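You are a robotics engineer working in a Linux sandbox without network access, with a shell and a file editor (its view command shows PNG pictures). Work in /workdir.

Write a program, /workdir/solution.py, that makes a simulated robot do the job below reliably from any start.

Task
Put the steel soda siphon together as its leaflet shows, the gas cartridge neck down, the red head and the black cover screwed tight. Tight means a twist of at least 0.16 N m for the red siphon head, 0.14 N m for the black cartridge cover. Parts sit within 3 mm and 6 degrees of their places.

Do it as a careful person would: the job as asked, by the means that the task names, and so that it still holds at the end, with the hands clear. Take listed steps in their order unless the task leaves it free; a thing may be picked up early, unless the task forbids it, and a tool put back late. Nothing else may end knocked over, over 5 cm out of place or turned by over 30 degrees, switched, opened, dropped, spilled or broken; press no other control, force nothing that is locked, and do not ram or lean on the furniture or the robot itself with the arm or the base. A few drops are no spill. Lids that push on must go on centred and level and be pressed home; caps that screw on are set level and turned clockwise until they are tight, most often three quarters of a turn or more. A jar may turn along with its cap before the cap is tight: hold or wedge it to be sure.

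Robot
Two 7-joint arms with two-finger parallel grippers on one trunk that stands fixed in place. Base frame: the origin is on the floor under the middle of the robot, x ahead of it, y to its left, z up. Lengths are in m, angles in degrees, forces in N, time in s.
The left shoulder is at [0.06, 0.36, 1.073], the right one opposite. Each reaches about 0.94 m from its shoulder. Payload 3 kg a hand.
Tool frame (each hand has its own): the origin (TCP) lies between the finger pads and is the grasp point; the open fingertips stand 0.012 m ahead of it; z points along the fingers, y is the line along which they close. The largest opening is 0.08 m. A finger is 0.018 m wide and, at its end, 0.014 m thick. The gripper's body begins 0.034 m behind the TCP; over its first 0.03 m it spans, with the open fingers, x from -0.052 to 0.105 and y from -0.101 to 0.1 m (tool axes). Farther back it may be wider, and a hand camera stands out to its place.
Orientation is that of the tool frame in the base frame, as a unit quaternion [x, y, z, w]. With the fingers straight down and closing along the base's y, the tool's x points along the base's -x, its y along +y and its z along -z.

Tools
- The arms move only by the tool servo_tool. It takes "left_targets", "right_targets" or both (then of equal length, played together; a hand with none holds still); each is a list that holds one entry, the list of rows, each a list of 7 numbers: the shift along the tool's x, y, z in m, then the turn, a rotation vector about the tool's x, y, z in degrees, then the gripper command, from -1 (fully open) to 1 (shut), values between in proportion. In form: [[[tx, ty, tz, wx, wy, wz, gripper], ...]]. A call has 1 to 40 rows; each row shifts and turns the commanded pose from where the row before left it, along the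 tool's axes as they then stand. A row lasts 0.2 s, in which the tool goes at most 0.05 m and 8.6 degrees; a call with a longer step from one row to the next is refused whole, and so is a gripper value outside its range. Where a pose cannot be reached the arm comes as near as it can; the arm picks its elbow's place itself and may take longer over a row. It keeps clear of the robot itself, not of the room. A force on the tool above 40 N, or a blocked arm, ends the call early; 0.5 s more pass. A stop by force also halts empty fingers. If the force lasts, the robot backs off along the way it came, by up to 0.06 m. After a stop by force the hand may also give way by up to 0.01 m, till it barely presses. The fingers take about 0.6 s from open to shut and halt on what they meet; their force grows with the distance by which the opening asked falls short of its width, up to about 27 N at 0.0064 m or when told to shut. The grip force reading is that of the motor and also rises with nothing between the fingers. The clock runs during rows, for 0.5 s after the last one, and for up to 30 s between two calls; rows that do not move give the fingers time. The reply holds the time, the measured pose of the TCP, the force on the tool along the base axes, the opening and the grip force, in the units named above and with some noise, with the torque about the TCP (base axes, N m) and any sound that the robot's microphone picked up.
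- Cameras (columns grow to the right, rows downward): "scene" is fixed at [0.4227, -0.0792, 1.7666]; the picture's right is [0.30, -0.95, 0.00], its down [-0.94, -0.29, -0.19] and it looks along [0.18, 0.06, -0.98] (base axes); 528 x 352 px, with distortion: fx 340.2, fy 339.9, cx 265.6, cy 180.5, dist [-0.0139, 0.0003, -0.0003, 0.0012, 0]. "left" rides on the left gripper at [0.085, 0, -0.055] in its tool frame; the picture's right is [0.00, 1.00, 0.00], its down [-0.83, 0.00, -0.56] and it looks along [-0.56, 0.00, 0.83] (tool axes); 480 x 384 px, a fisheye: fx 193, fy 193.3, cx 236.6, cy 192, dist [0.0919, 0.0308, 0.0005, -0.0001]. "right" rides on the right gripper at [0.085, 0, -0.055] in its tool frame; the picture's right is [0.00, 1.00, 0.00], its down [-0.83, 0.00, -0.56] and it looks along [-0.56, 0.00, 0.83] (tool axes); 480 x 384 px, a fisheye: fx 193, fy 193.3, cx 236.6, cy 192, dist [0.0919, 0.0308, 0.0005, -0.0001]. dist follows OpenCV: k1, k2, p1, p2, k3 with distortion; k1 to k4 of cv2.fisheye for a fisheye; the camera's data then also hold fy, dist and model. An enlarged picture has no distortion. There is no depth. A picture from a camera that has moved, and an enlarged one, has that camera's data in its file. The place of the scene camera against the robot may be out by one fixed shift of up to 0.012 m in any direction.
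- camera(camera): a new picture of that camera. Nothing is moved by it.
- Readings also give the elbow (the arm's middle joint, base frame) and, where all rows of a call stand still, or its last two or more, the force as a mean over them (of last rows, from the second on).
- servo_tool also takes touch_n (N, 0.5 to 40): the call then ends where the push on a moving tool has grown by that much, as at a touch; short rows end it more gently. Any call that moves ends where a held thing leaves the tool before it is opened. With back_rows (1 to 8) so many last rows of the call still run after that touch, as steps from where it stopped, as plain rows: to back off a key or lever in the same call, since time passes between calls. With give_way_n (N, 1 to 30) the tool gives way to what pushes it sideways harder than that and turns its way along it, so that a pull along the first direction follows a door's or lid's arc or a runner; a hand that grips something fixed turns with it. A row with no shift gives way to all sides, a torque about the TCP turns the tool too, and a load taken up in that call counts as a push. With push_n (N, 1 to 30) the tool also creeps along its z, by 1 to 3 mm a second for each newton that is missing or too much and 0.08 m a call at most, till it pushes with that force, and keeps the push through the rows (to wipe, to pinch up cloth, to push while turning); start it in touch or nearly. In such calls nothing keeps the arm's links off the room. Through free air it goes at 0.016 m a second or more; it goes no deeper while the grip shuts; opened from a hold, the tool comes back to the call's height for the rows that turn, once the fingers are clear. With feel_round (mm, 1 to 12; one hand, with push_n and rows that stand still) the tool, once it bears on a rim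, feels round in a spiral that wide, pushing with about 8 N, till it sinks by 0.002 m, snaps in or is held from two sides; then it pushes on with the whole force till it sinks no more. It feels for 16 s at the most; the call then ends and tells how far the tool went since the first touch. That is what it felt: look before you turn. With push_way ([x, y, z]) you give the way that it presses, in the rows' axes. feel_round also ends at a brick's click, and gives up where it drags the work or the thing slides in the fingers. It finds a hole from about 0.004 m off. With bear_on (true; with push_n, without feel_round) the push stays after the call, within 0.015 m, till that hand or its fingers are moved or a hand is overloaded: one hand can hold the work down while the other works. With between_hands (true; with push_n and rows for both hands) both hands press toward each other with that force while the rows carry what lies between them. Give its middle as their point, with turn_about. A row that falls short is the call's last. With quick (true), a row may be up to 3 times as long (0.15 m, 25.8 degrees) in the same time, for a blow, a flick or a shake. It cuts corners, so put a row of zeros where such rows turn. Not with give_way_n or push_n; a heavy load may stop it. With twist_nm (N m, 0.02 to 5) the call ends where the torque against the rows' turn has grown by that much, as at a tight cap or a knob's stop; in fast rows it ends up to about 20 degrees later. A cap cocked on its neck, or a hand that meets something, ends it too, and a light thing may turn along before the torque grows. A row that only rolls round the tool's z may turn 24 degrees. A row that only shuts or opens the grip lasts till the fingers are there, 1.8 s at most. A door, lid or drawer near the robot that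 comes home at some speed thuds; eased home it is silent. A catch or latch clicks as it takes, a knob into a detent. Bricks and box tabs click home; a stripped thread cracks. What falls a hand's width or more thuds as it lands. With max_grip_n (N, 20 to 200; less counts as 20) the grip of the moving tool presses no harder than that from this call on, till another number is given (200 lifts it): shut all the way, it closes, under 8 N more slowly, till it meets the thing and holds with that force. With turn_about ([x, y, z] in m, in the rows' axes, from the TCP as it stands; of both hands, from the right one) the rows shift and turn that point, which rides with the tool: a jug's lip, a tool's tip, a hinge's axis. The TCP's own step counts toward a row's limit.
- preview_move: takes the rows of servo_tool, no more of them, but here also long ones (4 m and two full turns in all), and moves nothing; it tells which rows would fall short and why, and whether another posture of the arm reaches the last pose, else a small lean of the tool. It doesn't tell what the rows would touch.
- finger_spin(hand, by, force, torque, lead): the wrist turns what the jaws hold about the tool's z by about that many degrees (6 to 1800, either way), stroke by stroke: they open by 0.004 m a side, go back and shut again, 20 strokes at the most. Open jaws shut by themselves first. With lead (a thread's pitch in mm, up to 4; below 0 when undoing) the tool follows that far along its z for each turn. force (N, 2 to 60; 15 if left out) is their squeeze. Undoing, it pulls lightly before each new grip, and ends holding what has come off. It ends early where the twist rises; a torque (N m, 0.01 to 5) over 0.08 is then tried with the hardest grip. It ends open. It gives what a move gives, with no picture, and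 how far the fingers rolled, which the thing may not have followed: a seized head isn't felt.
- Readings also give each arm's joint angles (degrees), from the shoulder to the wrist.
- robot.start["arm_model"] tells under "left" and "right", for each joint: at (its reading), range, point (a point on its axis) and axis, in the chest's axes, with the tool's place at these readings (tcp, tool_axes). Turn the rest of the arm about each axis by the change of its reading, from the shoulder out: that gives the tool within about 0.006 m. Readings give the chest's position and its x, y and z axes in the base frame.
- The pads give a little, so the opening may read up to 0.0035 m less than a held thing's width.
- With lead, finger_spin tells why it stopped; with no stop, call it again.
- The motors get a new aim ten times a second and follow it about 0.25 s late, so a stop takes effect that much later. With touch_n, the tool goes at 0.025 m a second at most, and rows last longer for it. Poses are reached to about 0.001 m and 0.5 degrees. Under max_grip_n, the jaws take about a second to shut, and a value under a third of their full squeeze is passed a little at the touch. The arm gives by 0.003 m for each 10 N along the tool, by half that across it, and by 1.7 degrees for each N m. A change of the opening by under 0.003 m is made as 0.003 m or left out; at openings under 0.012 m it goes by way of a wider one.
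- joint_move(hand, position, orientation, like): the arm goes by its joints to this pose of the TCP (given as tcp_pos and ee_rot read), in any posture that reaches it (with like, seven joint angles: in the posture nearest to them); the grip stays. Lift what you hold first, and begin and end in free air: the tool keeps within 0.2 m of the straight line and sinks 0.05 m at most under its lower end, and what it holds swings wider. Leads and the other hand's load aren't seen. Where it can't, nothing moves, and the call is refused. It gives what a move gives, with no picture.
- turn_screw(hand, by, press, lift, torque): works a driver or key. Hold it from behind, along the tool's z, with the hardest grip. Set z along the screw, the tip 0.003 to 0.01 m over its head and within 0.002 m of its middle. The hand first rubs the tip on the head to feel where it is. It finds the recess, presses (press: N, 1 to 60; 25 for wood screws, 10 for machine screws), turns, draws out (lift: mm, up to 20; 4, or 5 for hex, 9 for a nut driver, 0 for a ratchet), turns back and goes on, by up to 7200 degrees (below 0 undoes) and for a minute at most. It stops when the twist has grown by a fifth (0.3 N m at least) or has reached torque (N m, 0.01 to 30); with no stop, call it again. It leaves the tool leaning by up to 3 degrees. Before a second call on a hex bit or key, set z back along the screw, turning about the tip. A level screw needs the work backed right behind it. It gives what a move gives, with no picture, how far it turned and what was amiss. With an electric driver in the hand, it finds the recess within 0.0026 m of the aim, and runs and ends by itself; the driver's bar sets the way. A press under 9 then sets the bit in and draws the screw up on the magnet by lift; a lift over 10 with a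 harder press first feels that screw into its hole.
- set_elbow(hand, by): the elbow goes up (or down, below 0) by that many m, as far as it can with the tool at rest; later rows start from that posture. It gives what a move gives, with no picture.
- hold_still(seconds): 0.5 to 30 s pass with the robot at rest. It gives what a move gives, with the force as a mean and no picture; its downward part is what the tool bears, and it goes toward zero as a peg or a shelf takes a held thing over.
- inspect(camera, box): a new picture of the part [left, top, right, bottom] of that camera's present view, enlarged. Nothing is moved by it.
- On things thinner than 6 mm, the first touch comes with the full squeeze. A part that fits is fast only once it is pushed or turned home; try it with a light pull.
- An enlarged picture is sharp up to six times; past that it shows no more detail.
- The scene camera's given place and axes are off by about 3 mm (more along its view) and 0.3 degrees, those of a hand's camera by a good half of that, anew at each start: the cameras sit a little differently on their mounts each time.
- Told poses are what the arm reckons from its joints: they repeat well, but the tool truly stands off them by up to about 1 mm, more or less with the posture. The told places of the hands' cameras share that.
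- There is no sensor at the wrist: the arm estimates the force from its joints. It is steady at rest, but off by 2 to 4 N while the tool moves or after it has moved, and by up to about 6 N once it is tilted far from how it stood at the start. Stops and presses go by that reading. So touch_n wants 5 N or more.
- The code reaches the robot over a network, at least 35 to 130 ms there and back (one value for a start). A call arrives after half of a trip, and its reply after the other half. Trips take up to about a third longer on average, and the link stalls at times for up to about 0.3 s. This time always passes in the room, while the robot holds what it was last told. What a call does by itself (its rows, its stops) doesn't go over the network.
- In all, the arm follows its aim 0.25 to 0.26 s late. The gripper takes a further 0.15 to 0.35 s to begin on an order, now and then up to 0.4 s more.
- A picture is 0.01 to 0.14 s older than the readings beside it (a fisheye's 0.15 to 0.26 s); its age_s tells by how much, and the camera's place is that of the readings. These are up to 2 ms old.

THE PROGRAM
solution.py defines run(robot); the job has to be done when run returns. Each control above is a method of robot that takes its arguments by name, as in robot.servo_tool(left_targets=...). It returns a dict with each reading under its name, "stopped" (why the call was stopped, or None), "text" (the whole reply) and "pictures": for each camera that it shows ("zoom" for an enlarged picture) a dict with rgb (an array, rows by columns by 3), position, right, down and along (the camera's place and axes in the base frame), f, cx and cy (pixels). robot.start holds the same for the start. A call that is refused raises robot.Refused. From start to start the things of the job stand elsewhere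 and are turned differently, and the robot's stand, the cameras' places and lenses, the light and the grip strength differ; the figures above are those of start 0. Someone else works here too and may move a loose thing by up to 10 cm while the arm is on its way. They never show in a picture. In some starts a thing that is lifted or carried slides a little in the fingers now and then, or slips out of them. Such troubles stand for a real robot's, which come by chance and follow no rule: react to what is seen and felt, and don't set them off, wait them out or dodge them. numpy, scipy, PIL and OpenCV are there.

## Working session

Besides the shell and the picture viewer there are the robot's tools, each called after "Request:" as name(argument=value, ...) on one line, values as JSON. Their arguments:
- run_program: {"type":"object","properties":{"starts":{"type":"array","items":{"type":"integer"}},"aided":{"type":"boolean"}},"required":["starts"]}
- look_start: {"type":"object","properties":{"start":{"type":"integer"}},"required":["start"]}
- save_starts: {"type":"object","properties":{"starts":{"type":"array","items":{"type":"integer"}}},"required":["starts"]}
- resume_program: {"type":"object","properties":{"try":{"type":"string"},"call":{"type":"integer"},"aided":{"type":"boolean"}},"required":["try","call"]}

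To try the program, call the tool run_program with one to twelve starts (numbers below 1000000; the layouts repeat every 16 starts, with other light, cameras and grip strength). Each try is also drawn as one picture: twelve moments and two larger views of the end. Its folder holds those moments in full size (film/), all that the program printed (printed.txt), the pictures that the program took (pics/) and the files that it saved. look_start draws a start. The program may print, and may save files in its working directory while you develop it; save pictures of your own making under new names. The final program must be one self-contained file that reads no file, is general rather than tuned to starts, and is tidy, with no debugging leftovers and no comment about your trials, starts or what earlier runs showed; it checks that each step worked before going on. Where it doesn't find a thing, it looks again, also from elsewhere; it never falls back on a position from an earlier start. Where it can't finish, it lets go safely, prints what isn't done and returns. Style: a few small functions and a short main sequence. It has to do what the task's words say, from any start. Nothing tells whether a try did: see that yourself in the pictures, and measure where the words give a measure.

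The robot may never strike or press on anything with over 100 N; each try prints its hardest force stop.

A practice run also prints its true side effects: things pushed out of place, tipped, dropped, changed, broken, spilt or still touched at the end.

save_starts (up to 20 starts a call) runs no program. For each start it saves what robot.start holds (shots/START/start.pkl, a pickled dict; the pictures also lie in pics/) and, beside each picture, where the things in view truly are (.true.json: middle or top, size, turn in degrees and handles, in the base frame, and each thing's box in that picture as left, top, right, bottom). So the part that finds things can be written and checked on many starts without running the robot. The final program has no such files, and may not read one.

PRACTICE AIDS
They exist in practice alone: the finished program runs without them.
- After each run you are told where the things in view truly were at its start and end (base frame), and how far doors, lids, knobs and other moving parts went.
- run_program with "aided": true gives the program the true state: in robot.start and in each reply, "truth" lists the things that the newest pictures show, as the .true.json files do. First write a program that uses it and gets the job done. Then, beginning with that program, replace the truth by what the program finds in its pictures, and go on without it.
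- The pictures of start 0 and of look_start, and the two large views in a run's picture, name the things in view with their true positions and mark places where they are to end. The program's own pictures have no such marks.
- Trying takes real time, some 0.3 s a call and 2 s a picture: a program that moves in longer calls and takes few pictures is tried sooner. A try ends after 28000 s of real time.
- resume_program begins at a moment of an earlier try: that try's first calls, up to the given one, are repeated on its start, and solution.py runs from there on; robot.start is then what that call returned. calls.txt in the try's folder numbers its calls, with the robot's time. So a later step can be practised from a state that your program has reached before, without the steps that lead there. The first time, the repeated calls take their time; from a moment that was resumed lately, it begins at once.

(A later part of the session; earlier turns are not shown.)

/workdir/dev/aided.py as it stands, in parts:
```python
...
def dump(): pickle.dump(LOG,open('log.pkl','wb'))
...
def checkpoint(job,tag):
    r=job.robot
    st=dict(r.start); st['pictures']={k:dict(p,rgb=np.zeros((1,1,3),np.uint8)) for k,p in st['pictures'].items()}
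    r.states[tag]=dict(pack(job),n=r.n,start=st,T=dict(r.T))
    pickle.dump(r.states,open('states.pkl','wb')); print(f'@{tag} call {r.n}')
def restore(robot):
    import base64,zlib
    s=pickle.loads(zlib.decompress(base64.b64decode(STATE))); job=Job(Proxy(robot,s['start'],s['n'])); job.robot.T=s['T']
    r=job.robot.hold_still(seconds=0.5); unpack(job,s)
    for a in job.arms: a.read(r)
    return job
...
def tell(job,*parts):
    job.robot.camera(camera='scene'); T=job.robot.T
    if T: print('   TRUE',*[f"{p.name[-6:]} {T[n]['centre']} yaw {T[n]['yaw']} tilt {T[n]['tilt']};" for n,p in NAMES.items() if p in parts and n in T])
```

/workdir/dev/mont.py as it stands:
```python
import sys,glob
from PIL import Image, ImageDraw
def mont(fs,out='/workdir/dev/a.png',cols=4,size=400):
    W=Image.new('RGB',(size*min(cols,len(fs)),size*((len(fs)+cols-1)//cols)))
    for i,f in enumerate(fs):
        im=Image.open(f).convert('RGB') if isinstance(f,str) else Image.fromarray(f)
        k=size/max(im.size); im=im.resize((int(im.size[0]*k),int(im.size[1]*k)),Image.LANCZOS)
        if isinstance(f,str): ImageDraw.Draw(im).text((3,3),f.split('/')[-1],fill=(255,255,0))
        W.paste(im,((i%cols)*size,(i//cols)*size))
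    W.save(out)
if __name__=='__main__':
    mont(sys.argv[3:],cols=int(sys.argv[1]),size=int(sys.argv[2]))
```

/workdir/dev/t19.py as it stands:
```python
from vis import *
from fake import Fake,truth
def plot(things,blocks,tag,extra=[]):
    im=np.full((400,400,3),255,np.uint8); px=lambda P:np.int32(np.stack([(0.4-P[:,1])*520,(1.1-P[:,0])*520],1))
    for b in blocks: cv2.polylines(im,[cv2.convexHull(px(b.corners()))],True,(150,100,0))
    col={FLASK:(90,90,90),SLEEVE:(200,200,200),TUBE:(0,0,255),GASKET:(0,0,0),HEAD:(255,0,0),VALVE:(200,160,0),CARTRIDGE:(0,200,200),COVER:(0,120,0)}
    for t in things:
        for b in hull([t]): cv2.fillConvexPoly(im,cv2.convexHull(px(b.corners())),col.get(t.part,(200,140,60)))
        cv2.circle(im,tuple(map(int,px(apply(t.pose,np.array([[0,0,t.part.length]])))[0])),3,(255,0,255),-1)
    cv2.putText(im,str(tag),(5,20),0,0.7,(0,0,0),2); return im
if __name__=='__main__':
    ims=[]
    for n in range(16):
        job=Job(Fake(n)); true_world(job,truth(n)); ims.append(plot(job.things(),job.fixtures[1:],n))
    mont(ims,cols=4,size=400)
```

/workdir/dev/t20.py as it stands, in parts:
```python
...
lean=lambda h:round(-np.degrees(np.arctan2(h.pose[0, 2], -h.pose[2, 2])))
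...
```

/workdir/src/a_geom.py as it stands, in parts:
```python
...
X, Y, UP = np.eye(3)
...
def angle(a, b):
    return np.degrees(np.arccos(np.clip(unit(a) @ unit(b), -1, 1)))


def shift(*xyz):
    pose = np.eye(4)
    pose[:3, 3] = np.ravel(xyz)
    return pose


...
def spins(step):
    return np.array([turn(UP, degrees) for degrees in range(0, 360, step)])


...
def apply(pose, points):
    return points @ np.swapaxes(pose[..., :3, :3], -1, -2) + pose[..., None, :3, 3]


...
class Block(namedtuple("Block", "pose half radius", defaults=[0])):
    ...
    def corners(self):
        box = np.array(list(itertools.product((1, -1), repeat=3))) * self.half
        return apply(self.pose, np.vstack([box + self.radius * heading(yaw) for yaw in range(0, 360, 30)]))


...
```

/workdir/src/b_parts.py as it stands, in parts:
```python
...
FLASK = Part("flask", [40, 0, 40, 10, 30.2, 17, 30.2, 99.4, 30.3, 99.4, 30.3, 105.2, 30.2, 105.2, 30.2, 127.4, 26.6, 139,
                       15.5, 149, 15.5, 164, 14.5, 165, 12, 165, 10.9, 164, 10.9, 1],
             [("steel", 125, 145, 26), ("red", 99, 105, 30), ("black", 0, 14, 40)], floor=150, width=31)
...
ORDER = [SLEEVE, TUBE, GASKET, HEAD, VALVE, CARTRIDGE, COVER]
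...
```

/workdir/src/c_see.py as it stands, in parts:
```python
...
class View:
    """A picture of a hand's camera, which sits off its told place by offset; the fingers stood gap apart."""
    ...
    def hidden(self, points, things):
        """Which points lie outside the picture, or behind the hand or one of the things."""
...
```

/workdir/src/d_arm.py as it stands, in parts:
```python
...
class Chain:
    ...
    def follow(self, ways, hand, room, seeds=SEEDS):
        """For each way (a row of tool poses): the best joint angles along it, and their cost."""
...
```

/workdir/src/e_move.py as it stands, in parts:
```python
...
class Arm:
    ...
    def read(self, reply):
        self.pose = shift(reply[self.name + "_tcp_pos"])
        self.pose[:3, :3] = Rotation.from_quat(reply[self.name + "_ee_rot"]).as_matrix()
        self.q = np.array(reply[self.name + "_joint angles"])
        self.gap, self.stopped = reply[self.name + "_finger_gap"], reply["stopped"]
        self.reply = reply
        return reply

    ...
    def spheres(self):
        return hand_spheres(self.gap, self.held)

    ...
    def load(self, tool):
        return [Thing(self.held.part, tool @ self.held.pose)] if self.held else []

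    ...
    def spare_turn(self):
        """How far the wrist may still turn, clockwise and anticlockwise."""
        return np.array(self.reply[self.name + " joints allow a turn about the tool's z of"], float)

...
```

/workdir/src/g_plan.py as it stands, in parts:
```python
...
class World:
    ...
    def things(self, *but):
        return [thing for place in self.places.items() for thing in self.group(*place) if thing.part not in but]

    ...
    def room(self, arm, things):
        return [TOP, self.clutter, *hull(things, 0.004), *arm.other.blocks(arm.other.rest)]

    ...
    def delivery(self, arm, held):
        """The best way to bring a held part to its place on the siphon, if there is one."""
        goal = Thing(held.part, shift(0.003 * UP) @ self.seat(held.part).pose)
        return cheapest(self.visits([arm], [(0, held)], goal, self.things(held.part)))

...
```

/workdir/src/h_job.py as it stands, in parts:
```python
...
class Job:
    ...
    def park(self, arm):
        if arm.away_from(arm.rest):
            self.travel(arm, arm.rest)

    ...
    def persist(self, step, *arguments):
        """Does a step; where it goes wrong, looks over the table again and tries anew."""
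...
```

```bash
cd /workdir && cat src/g_plan.py dev/aided.py dev/m5.py dev/mk.sh dev/mkr.sh dev/t20.py
```

```text
# ---------------------------------------------------------------- planning

BACK = 0.06                                 # how far before a grasp the hand stops to look
WRIST = np.array([[0, 0, -0.25, 0.075]])
TOP = Block(shift(0.9, 0, TABLE - 0.1), (0.44, 0.7, 0.1))
Visit = namedtuple("Visit", "cost arm held way path")


def opening(part):
    return part.width + 0.018


def grasp(part, lean, depth=0.0035):
    """The part in the tool's frame, when the tool leans that far from the part's axis."""
    half_pad = 0.009 * np.abs(heading(lean)).sum()
    return Thing(part, inverse(shift(0, 0, part.floor + half_pad) @ turn(Y, 180 - lean) @ shift(0, 0, -depth)))


def grasps(thing):
    """The ways to hold a resting thing, each with a cost."""
    part, depths = thing.part, (0.0035,) if upright(thing.pose) else (0.0035, 0.007)
    found = [(200 * (depth - 0.0035) + 0.005 * max(lean - 30, 0), grasp(part, lean, depth))
             for lean in range(-90, 91, 15) for depth in depths]
    if part is COVER and not upright(thing.pose):   # a plain tube can be taken by its other end, too
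        found += [(cost + 0.2, Thing(part, held.pose @ shift(0, 0, part.length) @ turn(Y, 180))) for cost, held in found]
    return found


def mountable(held):
    """Whether the hand's camera can still look down on the siphon when a part is brought to it in this grasp."""
    return -68 < np.degrees(np.arctan2(held.pose[0, 2], -held.pose[2, 2])) < 98


def rolls(thing):
    """The thing's pose turned about its own axis, in the ways that fingers can follow."""
    if upright(thing.pose):
        return thing.pose @ spins(180 if thing.part is HOLDER else 15)
    level = frame(thing.pose[:3, 3], thing.pose[:3, 2], UP)
    return level @ np.array([turn(UP, half + roll) for half in (0, 180) for roll in (-16, -8, 0, 8, 16)])


def lifted(poses, spheres, ceiling):
    """The tool poses, raised till hand and wrist are clear above the ceiling."""
    balls = carried(poses, np.vstack([spheres, WRIST]))
    out = poses.copy()
    out[..., 2, 3] += np.maximum(ceiling + 0.025 - (balls[..., 2] - balls[..., 3]).min(-1), 0)
    return out


def approaches(poses, held, ceiling):
    """For each grasp pose: the way that the empty hand comes down to it and that the loaded hand goes up."""
    gap, hover = opening(held.part), poses @ shift(0, 0, -BACK)
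    empty, loaded = lifted(hover, hand_spheres(gap), ceiling), lifted(poses, hand_spheres(gap, held), ceiling)
    return np.stack([empty, (empty + hover) / 2, hover, poses, (poses + loaded) / 2, loaded], 1)


def swept(visit):
    """Spheres round the hand and the arm, at each pose of a visit."""
    hand = carried(visit.way, hand_spheres(opening(visit.held.part)))
    return np.concatenate([hand, visit.arm.chain.spheres(visit.path)], 1)


def cheapest(options):
    return min(options, key=lambda option: option[0], default=None)


class World:
    """What is known of the table, and the plans that follow from it."""

    def __init__(self, arms):
        self.arms = arms
        self.places = {}     # the poses of the flask, the holder and the loose parts
        self.mounted = []    # the parts on the flask
        self.clutter = Block(shift(1.1, 0, 0.8), (0.2, 1, 0.25))   # till it is seen: all that may stand at the back

    def group(self, part, pose, mounted=None):
        """The thing at that pose, with all that is mounted on it."""
        riders = (self.mounted if mounted is None else mounted) if part is FLASK else []
        return [Thing(part, pose)] + [Thing(rider, pose @ shift(0, 0, rider.seat)) for rider in riders]

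    def things(self, *but):
        return [thing for place in self.places.items() for thing in self.group(*place) if thing.part not in but]

    def seat(self, part):
        return Thing(part, self.places[FLASK] @ shift(0, 0, part.seat))

    def ceiling(self):
        return max([0.91] + [block.corners()[:, 2].max() for block in hull(self.things())])

    def room(self, arm, things):
        return [TOP, self.clutter, *hull(things, 0.004), *arm.other.blocks(arm.other.rest)]

    def visits(self, arms, holds, thing, obstacles):
        """All the ways for these arms to come to the thing with one of these grasps, cheapest first."""
        poses, ceiling, found = rolls(thing), self.ceiling(), []
        ways = np.vstack([approaches(poses @ inverse(held.pose), held, ceiling) for cost, held in holds])
        for arm in arms:
            paths, costs = arm.chain.follow(ways, hand_spheres(opening(thing.part)), self.room(arm, obstacles))
            costs += np.repeat([cost for cost, held in holds], len(poses)) + 0.6 * (1 + ways[:, 3, 2, 2])
            found += [Visit(costs[k], arm, holds[k // len(poses)][1], ways[k], paths[k]) for k in np.flatnonzero(costs < np.inf)]
        return sorted(found, key=lambda visit: visit.cost)

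    def picks(self, thing, obstacles=None):
        return self.visits(self.arms, grasps(thing), thing, self.things(thing.part) if obstacles is None else obstacles)

    def delivery(self, arm, held):
        """The best way to bring a held part to its place on the siphon, if there is one."""
        goal = Thing(held.part, shift(0.003 * UP) @ self.seat(held.part).pose)
        return cheapest(self.visits([arm], [(0, held)], goal, self.things(held.part)))

    def direct(self, thing):
        """The best way to take the thing such that it can be mounted in that grasp, if there is one."""
        options, tried = [], set()
        for pick in self.picks(thing):
            if options and pick.cost + 0.3 > cheapest(options).cost:
                break
            if mountable(pick.held) and (pick.arm, id(pick.held)) not in tried:
                tried.add((pick.arm, id(pick.held)))
                if delivery := self.delivery(pick.arm, pick.held):
                    options.append(pick._replace(cost=pick.cost + delivery.cost))
        return cheapest(options)

    def space(self, things, height):
        """For each cell: how far it is from the table's edge and from all that is higher than height."""
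        taken = ~self.clutter.table | (self.clutter.heights > height)
        for block in hull(things):
            if block.corners()[:, 2].max() > TABLE + height:
                taken = cv2.fillConvexPoly(np.uint8(taken), cv2.convexHull(np.int32(cells(block.corners())[:, ::-1])), 1) > 0
        return ndimage.distance_transform_edt(~taken, CELL)

    def awkward(self, points):
        """A cost for places on the table that the arms reach badly."""
        near, far = np.sort([np.linalg.norm((points - arm.chain.points[0])[..., :2], axis=-1) for arm in self.arms], 0)
        return np.exp((near - 0.76) / 0.02) + np.exp((far - 0.82) / 0.04)

    def rests(self, part):
        """Roomy places to lay a part down."""
        space = self.space(self.things(part), 0)
        tall = self.space(self.things(part), 0.05)
        costs = self.awkward(GRID) - 20 * np.minimum(tall, 0.16) - 20 * np.minimum(space, 0.08) + 99 * (space < 0.05)
        for _ in range(3):
            spot = GRID.reshape(-1, 3)[costs.argmin()]
            costs[np.linalg.norm(GRID - spot, axis=2) < 0.06] = np.inf
            standing = [np.eye(4)] if part is not TUBE else []
            for stance in standing + [pose for pose in part.stances() if not upright(pose)][::6]:
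                yield Thing(part, shift(spot) @ stance)

    def wishes(self, part, mover):
        """The costs and the swept spheres of the best ways to take a part, were the mover not there."""
        index = ORDER.index(part)
        later = [Thing(p, self.places[p]) for p in ORDER[index + 1:] if p in self.places]
        picks = self.picks(Thing(part, self.places[part]), later)
        if picks:
            other = FLASK if mover is HOLDER else HOLDER
            spheres = np.array([swept(pick) for pick in picks])
            costs = np.minimum(crowding(hull(self.group(other, self.places[other], ORDER[:index]), 0.004), spheres).max(1), 4)
            costs += [pick.cost + 1.5 * (not mountable(pick.held)) for pick in picks]
            best = costs.argsort()[:40]
            yield ORDER[:index], costs[best], spheres[best, 1:5]

    def shoves(self, mover, parts):
        """Better places for the flask or the holder, with room to take these parts: (cost, shift, lift), best first."""
        wishes = [wish for part in parts for wish in self.wishes(part, mover)]
        pose, reach = self.places[mover], 0.04 if mover is HOLDER else 0.4

        def hindrance(step):
            gaps = [costs + crowding(hull(self.group(mover, shift(step) @ pose, mounted), 0.006), spheres).max(1)
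                    for mounted, costs, spheres in wishes]
            return sum(min(gap.min(), 12) for gap in gaps) + (mover is FLASK) * self.awkward(pose[:3, 3] + step)

        ticks = np.arange(-reach, reach + 1e-6, min(reach / 5, 0.02))
        steps = np.array([(x, y, 0) for x in ticks for y in ticks if 0 < np.hypot(x, y) <= reach])
        discs, others = carried(pose, mover.spheres()), self.things(mover, *(self.mounted if mover is FLASK else []))
        lines = cells(discs[:, :3] + np.linspace(0, steps, 25)[..., None, :])
        gaps = [(ndimage.map_coordinates(self.space(others, height), np.moveaxis(lines, -1, 0), order=1) - discs[:, 3]).min(-1)
                for height in (0, 0.044)]
        low, high = [gap.min(0) > np.minimum(gap[0] - 0.002, 0.008) for gap in gaps]
        usable = high & (gaps[0][-1] > (0.015 if mover is FLASK else 0.002))
        now = hindrance(np.zeros(3))
        found = [(hindrance(step) + 1 + np.linalg.norm(step) + 1.5 * (not clear), step, 0.012 if clear else 0.054)
                 for step, clear in zip(steps[usable], low[usable])]
        print("  shoves", mover.name, "now", round(now, 1), "best", cheapest(found), len(found))  #DEV
        return sorted((option for option in found if option[0] < now), key=lambda option: option[0])

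    def carry(self, mover, parts):
        """The visit, the shift and the lift that take the flask or the holder to a better place, if there is one."""
        handle = self.seat(HEAD) if mover is FLASK and HEAD in self.mounted else Thing(mover, self.places[mover])
        shoves = self.shoves(mover, parts)
        picks = self.picks(handle)[:24] if shoves else []
        for (cost, step, lift), pick in itertools.product(shoves[:12], picks):
            way = np.array([shift(share * step + lift * UP) @ pick.way[3] for share in np.linspace(0, 1, 6)]
                           + [shift(step) @ pose for pose in pick.way[3::-1]])
            room = self.room(pick.arm, self.things(mover, *(self.mounted if mover is FLASK else [])))
            if pick.arm.chain.follow(way[None], hand_spheres(opening(handle.part)), room, pick.path[3:4])[1][0] < pick.cost + 2:
                return pick, step, lift


# ---------------- DEV helpers
import pickle, time
np.set_printoptions(suppress=True,precision=2,linewidth=200)
NAMES={'steel siphon flask':FLASK,'white level sleeve':SLEEVE,'blue riser tube':TUBE,'siphon gasket':GASKET,'brass gas valve':VALVE,'gas cartridge':CARTRIDGE,'red siphon head':HEAD,'black cartridge cover':COVER}
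def true_thing(t):
    part=NAMES[t['name']]; c=np.array(t['centre'])
    if t['tilt']<45: return Thing(part,shift(c-UP*part.length/2))
    a=heading(t['yaw']-90*(part is HEAD)); return Thing(part,frame(c-a*part.length/2,a,UP))
LOG=[]; VERBOSE=False
_fit=fit
def fit(view,things,pivot,doubt,others=()):
    out,q=_fit(view,things,pivot,doubt,others)
    name=lambda ts:[(getattr(t.part,'name','fingers'),t.pose) for t in ts]
    LOG.append(dict(pic=view.lens,offset=(inverse(view.tool)@view.pose@inverse(CAMERA))[:3,3],shade=[tuple(b) for b in view.shade],things=name(things),pivot=pivot,doubt=doubt,others=name(others),out=name(out),support=q))
    c=inverse(pivot)@out[0].pose@inverse(things[0].pose)@pivot
    if VERBOSE: print(f"    fit#{len(LOG)-1} {name(things)[-1][0]} x{len(things)} q={q:.2f}",np.round(c[:3,3]*1000,1),np.round(Rotation.from_matrix(c[:3,:3]).as_rotvec(degrees=True),1))
    return out,q
def dump(): pickle.dump(LOG,open('log.pkl','wb'))
BYNAME={p.name:p for p in [HOLDER,*NAMES.values()]}
class Proxy:
    def __init__(s,robot,start=None,n=0): s._r=robot; s.start=start or robot.start; s.Refused=robot.Refused; s.n=n; s.T={t['name']:t for t in s.start.get('truth',[])}; s.states={}
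    def __getattr__(s,k):
        def call(**kw):
            s.n+=1; r=getattr(s._r,k)(**kw); s.last=r
            s.T.update({t['name']:t for t in r.get('truth',[]) or []})
            return r
        return call
def pack(job):
    w=job.world; pk=lambda t:t and (t.part.name,t.pose); c=w.clutter
    return dict(arms=[(a.offset,a.grip,pk(a.held)) for a in job.arms],places={p.name:q for p,q in w.places.items()},mounted=[p.name for p in w.mounted],clutter=(np.packbits(c.table),np.uint8(np.round(c.heights*900))) if isinstance(c,Clutter) else None,surveys=job.surveys)
def unpack(job,s):
    un=lambda t:t and Thing(BYNAME[t[0]],t[1]); w=job.world
    for a,(o,g,h) in zip(job.arms,s['arms']): a.offset,a.grip,a.held=o,g,un(h)
    w.places={BYNAME[n]:q for n,q in s['places'].items()}; w.mounted=[BYNAME[n] for n in s['mounted']]; job.surveys=s['surveys']
    if s['clutter']:
        c=w.clutter=Clutter.__new__(Clutter); c.heights=s['clutter'][1]/900; c.table=np.unpackbits(s['clutter'][0])[:c.heights.size].reshape(c.heights.shape)>0
        c.gaps=ndimage.distance_transform_edt(np.arange(0.002, 0.4, 2 * CELL) > c.heights[::2, ::2, None], 2 * CELL)
def checkpoint(job,tag):
    r=job.robot
    st=dict(r.start); st['pictures']={k:dict(p,rgb=np.zeros((1,1,3),np.uint8)) for k,p in st['pictures'].items()}
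    r.states[tag]=dict(pack(job),n=r.n,start=st,T=dict(r.T))
    pickle.dump(r.states,open('states.pkl','wb')); print(f'@{tag} call {r.n}')
def restore(robot):
    import base64,zlib
    s=pickle.loads(zlib.decompress(base64.b64decode(STATE))); job=Job(Proxy(robot,s['start'],s['n'])); job.robot.T=s['T']
    r=job.robot.hold_still(seconds=0.5); unpack(job,s)
    for a in job.arms: a.read(r)
    return job
def errors(job):
    T=job.robot.T; out=''
    for n,p in NAMES.items():
        if n in T and p in job.world.places:
            t,f=true_thing(T[n]),Thing(p,job.world.places[p]); out+=f" {p.name[-5:]} {np.linalg.norm(middle(t)-middle(f))*1000:.0f}/{angle(t.pose[:3,2],f.pose[:3,2]):.0f}"
    if 'tube holder' in T: out+=f" holder {np.linalg.norm(job.world.places[HOLDER][:2,3]-T['tube holder']['centre'][:2])*1000:.0f}"
    return out
def surveyed(job,survey):
    pickle.dump([dict(pic=v.lens,offset=(inverse(v.tool)@v.pose@inverse(CAMERA))[:3,3]) for v in survey.views],open(f'survey{job.surveys}.pkl','wb'))
    print('SURVEY errors',errors(job)); checkpoint(job,f'survey{job.surveys}')
def tell(job,*parts):
    job.robot.camera(camera='scene'); T=job.robot.T
    if T: print('   TRUE',*[f"{p.name[-6:]} {T[n]['centre']} yaw {T[n]['yaw']} tilt {T[n]['tilt']};" for n,p in NAMES.items() if p in parts and n in T])
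def run(robot):
    job=Job(Proxy(robot))
    try:
        for a in job.arms: a.calibrate()
        job.persist(job.prepare)
        for part in ORDER:
            job.persist(job.mount,part); tell(job,FLASK,part); checkpoint(job,'done '+part.name)
        for a in job.arms: job.park(a)
        print('FINISHED')
    except Trouble as e: print('GAVE UP',e)
    finally: dump()
#!/bin/bash
cd /workdir; cat "$@" > solution.py
#!/bin/bash
# mkr.sh run tag script
cd /workdir; cat src/[a-h]_*.py dev/aided.py > solution.py
python3 - "$1" "$2" >> solution.py <<'P'
import sys,pickle,glob,base64,zlib
s=pickle.load(open(glob.glob(f'/workdir/runs/{sys.argv[1]}*/states.pkl')[0],'rb'))[sys.argv[2]]
print('STATE=',base64.b64encode(zlib.compress(pickle.dumps(s)))); print('call',s['n'],file=sys.stderr)
P
cat "$3" >> solution.py
from vis import *
from t19 import plot
import io,contextlib
class R:
    class Refused(Exception): pass
def load(folder,tag='survey1'):
    s=pickle.load(open(folder+'/states.pkl','rb'))[tag]; r=R(); r.start=s['start']
    for k in ('left','right'): r.start['pictures'][k]['rgb']=np.zeros((384,480,3),np.uint8)
    job=Job(r); unpack(job,s); return job,s
lean=lambda h:round(-np.degrees(np.arctan2(h.pose[0, 2], -h.pose[2, 2])))
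def shove(w,m):
    o=io.StringIO()
    with contextlib.redirect_stdout(o): p=w.carry(m,[p for p in ORDER if p in w.places])
    if p: w.places[m]=shift(p[1])@w.places[m]; print(f' [{m.name[:5]} {p[0].arm.name[0]}{lean(p[0].held)} {np.round(p[1][:2]*100)} lift {p[2]} {o.getvalue().split()[-7:][:0]}{re.search("now [0-9.]+",o.getvalue()).group()}]',end='')
    return p
def simulate(w):
    shove(w,FLASK); im=plot(w.things(),[],'')
    for part in ORDER:
        for _ in range(4):
            th=Thing(part,w.places[part])
            if v:=w.direct(th): print(f' {part.name[-4:]}:{v.arm.name[0]}{lean(v.held)}/{v.cost:.1f}',end=''); break
            if picks:=w.picks(th):
                v=picks[0]; del w.places[part]; opts=[]
                for rest in w.rests(part):
                    if d:=cheapest(w.visits([v.arm],[(0,v.held)],Thing(part,shift(0.002*UP)@rest.pose),w.things())):
                        on=w.direct(rest); opts.append((d.cost+(on.cost if on else 20),rest))
                c=cheapest(opts); print(f' [aside {v.arm.name[0]}{lean(v.held)}/{v.cost:.1f} -> {c and round(c[0],1)}]',end=''); w.places[part]=c[1].pose if c else th.pose
            elif not (shove(w,HOLDER) or shove(w,FLASK)): print(f' {part.name[-4:]}:NONE',end=''); break
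        del w.places[part]; w.mounted.append(part)
        v=w.visits(w.arms,[(0,grasp(part,0))],w.seat(part),w.things(part))
        if not v or v[0].cost>2.5: print('(over',v and round(v[0].cost,1),')',end='')
    return im
if __name__=='__main__':
    for a in sys.argv[1:]:
        f=sorted(glob.glob(f'/workdir/runs/*_start{a}/survey1.pkl'))[-1][:-12]; job,s=load(f); t=time.time(); w=job.world
        for n,p in NAMES.items():
            if p is COVER and n in s['T']: w.places[p]=true_thing(s['T'][n]).pose
        print(a,int(a)%16,end=':'); im=simulate(w); print('',round(time.time()-t),'s',flush=True); cv2.imwrite(f'/tmp/plan{int(a)%16}.png',im[...,::-1])
```

View /workdir/start0/pics/000_scene.png

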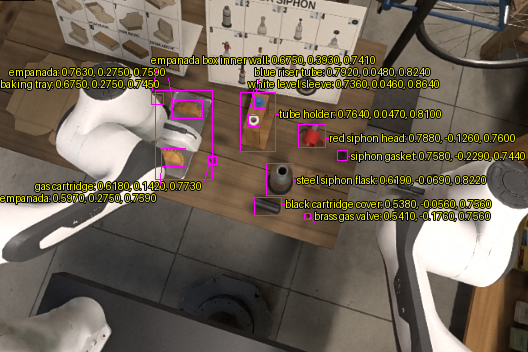

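```bash
cd /workdir && python3 - <<'P'
import re
p='src/e_move.py'; s=open(p).read()
s=s.replace('''        return np.array(self.reply[self.name + " joints allow a turn about the tool's z of"], float)''','''        spare = np.array([self.chain.high[6] - self.q[6], self.q[6] - self.chain.low[6]])
        return spare if self.chain.axes[6] @ self.chain.tool[:3, 2] > 0 else spare[::-1]''')
open(p,'w').write(s)
P
cat > dev/r11.py <<'P'
def run(robot):
    job=restore(robot)
    try:
        for part in ORDER[len(job.world.mounted)-1:]:
            job.persist(job.mount,part); tell(job,FLASK,part); checkpoint(job,'done '+part.name)
        for a in job.arms: job.park(a)
        print('FINISHED')
    except Trouble as e: print('GAVE UP',e)
    finally: dump()
P
dev/mkr.sh 037 "set red head" dev/r11.py; ls runs | tail -3
```

```text
036_start34
036_start35
037_start46call 196
```

Request:
resume_program(try="037_start46", call=196, aided=true)

```text
start 46: the program ran to its end; ended at 611 s after 190 calls; force stops 0; side effects: ss cover is still touched; picture: runs/038_start46/film.png
truly, at the start (base frame, m): steel siphon flask middle [0.682, -0.035, 0.822], turned -97.0 degrees; white level sleeve middle [0.692, 0.083, 0.864], turned -80.0 degrees; blue riser tube middle [0.748, 0.093, 0.824], turned -80.0 degrees; siphon gasket middle [0.568, -0.15, 0.744], turned -159.0 degrees; brass gas valve middle [0.725, -0.212, 0.756], turned 66.0 degrees; gas cartridge middle [0.67, 0.179, 0.773], turned 8.0 degrees; red siphon head middle [0.524, 0.1, 0.76], turned -17.0 degrees; black cartridge cover middle [0.761, -0.135, 0.756], turned -132.0 degrees; tube holder middle [0.72, 0.088, 0.81], turned -80.0 degrees; empanada middle [0.597, 0.275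, 0.759], turned -86.0 degrees; empanada middle [0.68, 0.275, 0.759], turned -93.0 degrees; baking tray middle [0.675, 0.275, 0.745], turned -90.0 degrees; empanada middle [0.763, 0.275, 0.759], turned -88.0 degrees; empanada box inner wall middle [0.675, 0.393, 0.741], turned to 0.0 degrees (shut 90.0, open 0.0); empanada box wall top middle [0.675, 0.418, 0.741], turned to -0.0 degrees (shut 90.0, open 0.0); cartridge holder middle [0.655, -0.165, 0.753], turned -90.0 degrees
truly, at the end (base frame, m): steel siphon flask middle [0.683, -0.036, 0.822], turned -150.0 degrees; brass gas valve middle [0.683, -0.036, 0.951], turned 51.0 degrees; gas cartridge middle [0.684, -0.037, 0.98], turned 53.0 degrees; red siphon head middle [0.681, -0.034, 0.925], turned -49.0 degrees; black cartridge cover middle [0.682, -0.035, 1.089], turned 143.0 degrees; tube holder middle [0.72, 0.088, 0.81], turned -80.0 degrees; cartridge holder middle [0.655, -0.165, 0.753], turned -90.0 degrees; soda siphon leaflet middle [0.941, 0.026, 0.873], turned -90.0 degrees; empanada box left front ear middle [0.546, 0.442, 0.741], turned to -0.0 degrees (shut 90.0, open 0.0); empanada box left side middle [0.546, 0.543, 0.741], turned to 0.0 degrees (shut 90.0, open 0.0)
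truly, parts that move: empanada box inner wall turns from 90 (shut) to 0 (open) degrees: 0 at the start, 0 to 0 on the way, 0 at the end; empanada box wall top turns from 90 (shut) to 0 (open) degrees: -0 at the start, -0 to -0 on the way, -0 at the end; empanada box left front ear turns from 90 (shut) to 0 (open) degrees: -0 at the start, -0 to -0 on the way, -0 at the end; empanada box front wall turns from 90 (shut) to 0 (open) degrees: -0 at the start, -0 to -0 on the way, -0 at the end; empanada box left side turns from 90 (shut) to 0 (open) degrees: 0 at the start, 0 to 0 on the way, 0 at the end; empanada box right front ear turns from 90 (shut) to 0 (open) degrees: -0 at the start, -0 to -0 on the way, -0 at the end
  gap 0.0238 39.3
  stroke 252 3.2 0.07 None
  gap 0.0244 38.7
  stroke 237 1.8 0.01 None
  gap 0.0241 38.9
  stroke 237 1.4 0.08 None
  gap 0.0238 39.1
  stroke 237 1.5 -0.01 None
  gap 0.0238 39.5
  stroke 99 3.9 0.11 stopped in row 13 (left hand): the torque grew by the amount asked; the commanded pose is 
  gap 0.0241 39.0
  stroke 29 0.9 -0.05 stopped in row 4 (left hand): the torque grew by the amount asked; the commanded pose is n
  press 15 0.6 [-3.8, 2.4, 14.8]
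  press 28 0.6 [-6.2, 3.0, 28.2]
   TRUE flask [0.683, -0.037, 0.822] yaw -150.0 tilt 0; d head [0.681, -0.034, 0.925] yaw -49.0 tilt 0;
@done red head call 259
fetch brass valve right lean 0 1.22
  gap 0.0158 39.0
  vantage [0.   0.06 0.  ] 3.69
  set at -0.0 [-0.11  0.17] False
@set brass valve call 284
  press 15 0.5 [-1.4, -0.8, 15.0]
  press 28 0.4 [-3.2, -3.3, 27.0]
   TRUE flask [0.683, -0.036, 0.822] yaw -150.0 tilt 0;  valve [0.683, -0.036, 0.951] yaw 51.0 tilt 0;
@done brass valve call 296
fetch gas cartridge left lean 15 0.53
  gap 0.0175 38.8
  vantage [ 0.03 -0.03  0.  ] 3.73
  set at 9.0 [-0.02  0.09] True
@set gas cartridge call 322
  press 15 0.0 [0.6, -0.3, 10.9]
  press 28 -0.1 [-1.6, 1.2, 28.2]
   TRUE flask [0.683, -0.036, 0.822] yaw -150.0 tilt 0; tridge [0.684, -0.037, 0.98] yaw 53.0 tilt 1;
@done gas cartridge call 335
fetch black cover right lean -60 3.22
  gap 0.0307 39.0
  vantage [0. 0. 0.] 3.91
Trouble: the siphon is not where it was
  find flask 0.08 0.7
SURVEY errors  flask 1/0 holder 3
@survey2 call 380
  vantage [0. 0. 0.] 3.91
Trouble: the siphon is not where it was
GAVE UP the siphon is not where it was
```

```bash
cd /workdir && cat dev/showfits.py dev/vis.py; python3 - <<'P'
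import pickle
L=pickle.load(open('/workdir/runs/038_start46/log.pkl','rb'))
for i,l in enumerate(L): print(i,[n for n,_ in l['things']][-1],len(l['things']),round(l['support'],2))
P
```

```text
from vis import *
L=runlog(sys.argv[1]); idx=[int(a) for a in sys.argv[2:]] or range(len(L)); ims=[]
for i in idx:
    v,th,out,oth=entry(L[i]); im=draw(v,out,oth); cv2.putText(im,f"{i} q={L[i]['support']:.2f}",(5,25),0,0.8,(255,255,0),2); ims.append(im)
n=len(ims); mont(ims,cols=4 if n<=12 else 6,size=480 if n<=8 else 400 if n<=12 else 320)
import sys,pickle,glob,time,re,os; sys.path[:0]=['/workdir/dev']
from mont import mont
for f in sorted(glob.glob('/workdir/src/[a-h]_*.py')): exec(compile(open(f).read(),f,'exec'))
_plain=fit
exec(compile(open('/workdir/dev/aided.py').read(),'aided','exec')); fit=_plain
BY={p.name:p for p in [HOLDER,*NAMES.values()]}; BY['fingers']=Fingers()
def draw(view,things,others=(),gain=1.3):
    im=(255*np.clip(view.rgb/255*gain,0,1)**0.8).astype(np.uint8).copy()
    for th in things:
        P,_=th.part.edges(apply(inverse(th.pose),view.eye[None])[0],0.0012); P=apply(th.pose,P); P=P[~view.hidden(P,[*things,*others])]
        for u in view.project(P): cv2.circle(im,(int(u[0]*16),int(u[1]*16)),12,(0,255,0),-1,cv2.LINE_AA,4)
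    return im
centre=middle
def loadpic(f):
    import json; from PIL import Image
    d=json.load(open(f.replace('.png','.json'))); d['rgb']=np.array(Image.open(f).convert('RGB')); return d
def entry(e):
    v=View(e['pic'],e['offset']); v.shade=[Block(*b) for b in e['shade']]; T=lambda k:[Thing(BY[n],p) for n,p in e[k]]
    return v,T('things'),T('out'),T('others')
def runlog(r): return pickle.load(open(glob.glob(f'/workdir/runs/{r}*/log.pkl')[0],'rb'))
0 red head 1 0.63
1 brass valve 1 0.73
2 brass valve 1 0.84
3 red head 5 0.69
4 brass valve 1 0.84
5 brass valve 1 0.76
6 gas cartridge 1 0.75
7 gas cartridge 1 0.62
8 brass valve 6 0.48
9 gas cartridge 1 0.73
10 gas cartridge 1 0.65
11 black cover 1 0.78
12 black cover 1 0.57
13 black cover 1 0.81
14 gas cartridge 7 0.17
15 gas cartridge 7 0.7
16 gas cartridge 7 0.64
17 gas cartridge 7 0.17
```

View /workdir/runs/038_start46/film.png

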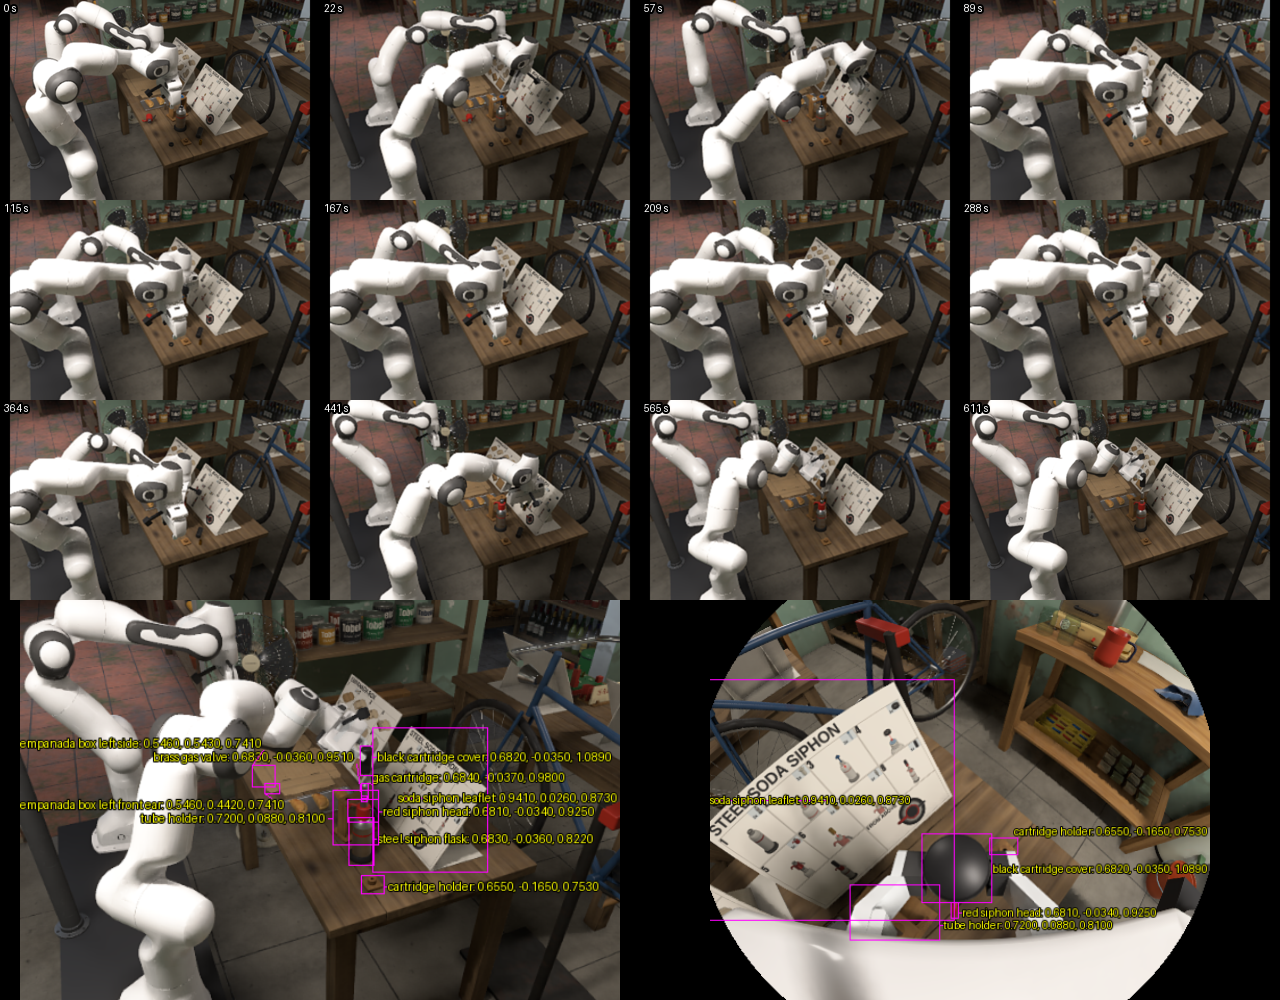

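```bash
cd /workdir/dev && grep -n "" ../runs/038_start46/calls.txt | tail -32 | cut -c1-220; cat > t21.py <<'P'
from t20 import *
job,s=load('/workdir/runs/038_start46','survey2'); w=job.world; arm=job.arms[1]
print(lean(arm.held), arm.held.pose)
v=w.delivery(arm,arm.held); print(v.cost,v.path[-1],v.way[-1])
arm.q=v.path[-1]; arm.pose=v.way[-1]; arm.gap=0.031
self=job
siphon, summit = self.summit()
rim = apply(summit.pose, 0.012 * spins(20)[:, :3, 0] + 0.0185 * UP)
steps = np.array(list(itertools.product(*[np.arange(-0.12, 0.121, 0.03)] * 2, (0, 0.03, 0.06))))
poses = np.array([shift(step) @ arm.pose for step in steps])
costs = arm.chain.follow(poses[:, None], arm.spheres(), self.world.room(arm, self.world.things()), arm.q[None])[1]
rows=[]
for k in np.flatnonzero(costs < np.inf):
    view = View(arm.lens.lens, arm.offset, arm.gap, poses[k])
    ray = summit.pose[:3, 3] - view.eye
    c=[0.1 * costs[k] , 3 * view.hidden(np.vstack([rim, summit.corners()]), arm.load(poses[k])).mean(), np.linalg.norm(steps[k]) , 4 * (ray @ ray) / max(-ray[2], 0.001) , (angle(ray, view.pose[:3, 2]) / 60) ** 4]
    rows.append([sum(c),*steps[k],*c])
print(np.array(sorted(rows))[:12]); print(len(rows))
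print(np.array(sorted(rows,key=lambda r:r[5]))[:12])
P
python3 t21.py; python3 showfits.py 038 3 8 13 14
```

```text
355:355 569.6 s hold_still
356:356 571.6 s joint_move
357:357 573.5 s joint_move
358:358 574.6 s hold_still
359:359 574.8 s camera
360:360 576.8 s joint_move
361:361 578.7 s joint_move
362:362 580.7 s joint_move
363:363 582.1 s servo_tool
364:364 583.2 s hold_still
365:365 583.4 s camera
366:366 585.3 s joint_move
367:367 587.2 s joint_move
368:368 589.1 s joint_move
369:369 590.2 s hold_still
370:370 590.4 s camera
371:371 592.2 s joint_move
372:372 594.0 s joint_move
373:373 595.8 s joint_move
374:374 596.7 s servo_tool
375:375 597.8 s hold_still
376:376 597.9 s camera
377:377 599.6 s hold_still
378:378 599.8 s inspect
379:379 600.9 s hold_still
380:380 601.0 s inspect
381:381 604.5 s joint_move
382:382 606.4 s joint_move
383:383 608.4 s joint_move
384:384 609.5 s servo_tool
385:385 610.6 s hold_still
386:386 610.9 s inspect
-59 [[-0.52 -0.    0.86 -0.05]
 [-0.    1.    0.    0.  ]
 [-0.86  0.   -0.52  0.04]
 [ 0.    0.    0.    1.  ]]
0.7049846705682469 [ 41.39  24.06  -0.83  90.32 -62.17  74.06 -70.93] [[ 0.37 -0.71  0.61  0.68]
 [-0.36 -0.71 -0.61 -0.03]
 [ 0.86  0.   -0.52  1.11]
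 [ 0.    0.    0.    1.  ]]
[[ 1.13 -0.06  0.06  0.    0.01  0.    0.08  1.04  0.  ]
 [ 1.15 -0.09  0.    0.    0.01  0.    0.09  1.05  0.01]
 [ 1.16  0.    0.09  0.    0.01  0.    0.09  1.05  0.01]
 [ 1.16 -0.03  0.06  0.    0.01  0.11  0.07  0.98  0.  ]
 [ 1.17 -0.06  0.03  0.    0.01  0.11  0.07  0.98  0.  ]
 [ 1.17 -0.03  0.09  0.    0.01  0.    0.09  1.07  0.  ]
 [ 1.17 -0.09  0.03  0.    0.01  0.    0.09  1.07  0.  ]
 [ 1.24 -0.06  0.06  0.03  0.01  0.    0.09  1.14  0.  ]
 [ 1.25 -0.09  0.06  0.    0.01  0.    0.11  1.13  0.  ]
 [ 1.25 -0.06  0.09  0.    0.01  0.    0.11  1.13  0.  ]
 [ 1.26 -0.09  0.    0.03  0.01  0.    0.09  1.15  0.01]
 [ 1.26  0.    0.09  0.03  0.01  0.    0.09  1.15  0.01]]
224
[[ 1.44 -0.12 -0.06  0.    0.01  0.    0.13  1.22  0.08]
 [ 1.5  -0.12 -0.06  0.03  0.01  0.    0.14  1.3   0.06]
 [ 1.59 -0.12 -0.06  0.06  0.01  0.    0.15  1.39  0.05]
 [ 1.35 -0.12 -0.03  0.    0.01  0.    0.12  1.18  0.03]
 [ 1.43 -0.12 -0.03  0.03  0.01  0.    0.13  1.26  0.02]
 [ 1.52 -0.12 -0.03  0.06  0.01  0.    0.14  1.35  0.02]
 [ 1.31 -0.12  0.    0.    0.01  0.    0.12  1.17  0.01]
 [ 1.39 -0.12  0.    0.03  0.01  0.    0.12  1.25  0.01]
 [ 1.49 -0.12  0.    0.06  0.01  0.    0.13  1.35  0.01]
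 [ 1.33 -0.12  0.03  0.    0.01  0.    0.12  1.19  0.  ]
 [ 1.41 -0.12  0.03  0.03  0.01  0.    0.13  1.27  0.  ]
 [ 1.51 -0.12  0.03  0.06  0.01  0.    0.14  1.36  0.  ]]
```

```bash
cd /workdir && python3 - <<'P'
p='dev/aided.py'; s=open(p).read()
s=s.replace("s=pickle.loads(zlib.decompress(base64.b64decode(STATE))); job=","s=pickle.loads(zlib.decompress(base64.b64decode(STATE)))\n    for k in ('left','right'): s['start']['pictures'][k]['rgb']=np.zeros((384,480,3),np.uint8)\n    job=")
open(p,'w').write(s)
P
cat > dev/r11.py <<'P'
def run(robot):
    job=restore(robot)
    try:
        for part in ORDER[len(job.world.mounted)-(not job.robot.tag.startswith('done') and not job.robot.tag.startswith('survey')):]:
            job.persist(job.mount,part); tell(job,FLASK,part); checkpoint(job,'done '+part.name)
        for a in job.arms: job.park(a)
        print('FINISHED')
    except Trouble as e: print('GAVE UP',e)
    finally: dump()
P
sed -i "s/^print('STATE=',/s['tag']=sys.argv[2]\nprint('STATE=',/" dev/mkr.sh
sed -i "s/job.robot.T=s\['T'\]$/job.robot.T=s['T']; job.robot.tag=s['tag']/" dev/aided.py
dev/mkr.sh 038 "done gas cartridge" dev/r11.py
```

```text
call 335
```

Request:
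resume_program(try="038_start46", call=335, aided=true)

```text
start 46: the program ran to its end; ended at 611 s after 49 calls; force stops 0; side effects: ss cover is still touched; picture: runs/039_start46/film.png
truly, at the start (base frame, m): steel siphon flask middle [0.682, -0.035, 0.822], turned -97.0 degrees; white level sleeve middle [0.692, 0.083, 0.864], turned -80.0 degrees; blue riser tube middle [0.748, 0.093, 0.824], turned -80.0 degrees; siphon gasket middle [0.568, -0.15, 0.744], turned -159.0 degrees; brass gas valve middle [0.725, -0.212, 0.756], turned 66.0 degrees; gas cartridge middle [0.67, 0.179, 0.773], turned 8.0 degrees; red siphon head middle [0.524, 0.1, 0.76], turned -17.0 degrees; black cartridge cover middle [0.761, -0.135, 0.756], turned -132.0 degrees; tube holder middle [0.72, 0.088, 0.81], turned -80.0 degrees; empanada middle [0.597, 0.275, 0.759], turned -86.0 degrees; empanada middle [0.68, 0.275, 0.759], turned -93.0 degrees; baking tray middle [0.675, 0.275, 0.745], turned -90.0 degrees; empanada middle [0.763, 0.275, 0.759], turned -88.0 degrees; empanada box inner wall middle [0.675, 0.393, 0.741], turned to 0.0 degrees (shut 90.0, open 0.0); empanada box wall top middle [0.675, 0.418, 0.741], turned to -0.0 degrees (shut 90.0, open 0.0); cartridge holder middle [0.655, -0.165, 0.753], turned -90.0 degrees
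truly, at the end (base frame, m): steel siphon flask middle [0.683, -0.036, 0.822], turned -150.0 degrees; brass gas valve middle [0.684, -0.037, 0.951], turned 50.0 degrees; gas cartridge middle [0.684, -0.037, 0.98], turned 51.0 degrees; red siphon head middle [0.681, -0.034, 0.925], turned -49.0 degrees; black cartridge cover middle [0.665, -0.17, 1.094], turned -15.0 degrees; empanada middle [0.68, 0.275, 0.759], turned -93.0 degrees; empanada middle [0.597, 0.275, 0.759], turned -86.0 degrees; cartridge holder middle [0.655, -0.165, 0.753], turned -90.0 degrees; tube holder middle [0.72, 0.088, 0.81], turned -80.0 degrees; baking tray middle [0.675, 0.275, 0.745], turned -90.0 degrees; empanada middle [0.763, 0.275, 0.759], turned -88.0 degrees; empanada box inner wall middle [0.675, 0.393, 0.741], turned to 0.0 degrees (shut 90.0, open 0.0); empanada box wall top middle [0.675, 0.418, 0.741], turned to -0.0 degrees (shut 90.0, open 0.0); empanada box front wall middle [0.675, 0.444, 0.741], turned to -0.0 degrees (shut 90.0, open 0.0); empanada box left front ear middle [0.546, 0.442, 0.741], turned to -0.0 degrees (shut 90.0, open 0.0); empanada box right front ear middle [0.804, 0.442, 0.741], turned to -0.0 degrees (shut 90.0, open 0.0)
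truly, parts that move: empanada box inner wall turns from 90 (shut) to 0 (open) degrees: 0 at the start, 0 to 0 on the way, 0 at the end; empanada box wall top turns from 90 (shut) to 0 (open) degrees: -0 at the start, -0 to -0 on the way, -0 at the end; empanada box front wall turns from 90 (shut) to 0 (open) degrees: -0 at the start, -0 to -0 on the way, -0 at the end; empanada box left front ear turns from 90 (shut) to 0 (open) degrees: -0 at the start, -0 to -0 on the way, -0 at the end; empanada box left side turns from 90 (shut) to 0 (open) degrees: 0 at the start, 0 to 0 on the way, 0 at the end; empanada box right front ear turns from 90 (shut) to 0 (open) degrees: -0 at the start, -0 to -0 on the way, -0 at the end
fetch black cover right lean -60 3.22
  gap 0.0307 39.1
  vantage [-0.06  0.06  0.  ] 1.13
  set at 14.0 [ 0.55 -1.34] True
Trouble: the black cover does not go in
Trouble: the flask is not to be seen
GAVE UP the flask is not to be seen
```

```bash
cd /workdir/dev && python3 showfits.py 039; python3 - <<'P'
import pickle,numpy as np
np.set_printoptions(suppress=True,precision=4)
L=pickle.load(open('/workdir/runs/039_start46/log.pkl','rb'))
for i,l in enumerate(L): print(i,[n for n,_ in l['things']][-1],len(l['things']),round(l['support'],2), l['out'][0][1][:3,3], l['out'][0][1][:3,2])
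P
```

```text
0 black cover 1 0.78 [ 0.786  -0.1048  0.7558] [-0.6628 -0.7488  0.0057]
1 black cover 1 0.59 [ 0.7398 -0.157   0.7562] [ 0.6627  0.7489 -0.0021]
2 black cover 1 0.78 [ 0.7869 -0.1057  1.0528] [-0.6604 -0.7508  0.0157]
3 gas cartridge 7 0.52 [ 0.6826 -0.0365  0.7399] [-0. -0.  1.]
4 black cover 1 0.73 [ 0.6868 -0.0426  1.0272] [-0.0734  0.0718  0.9947]
```

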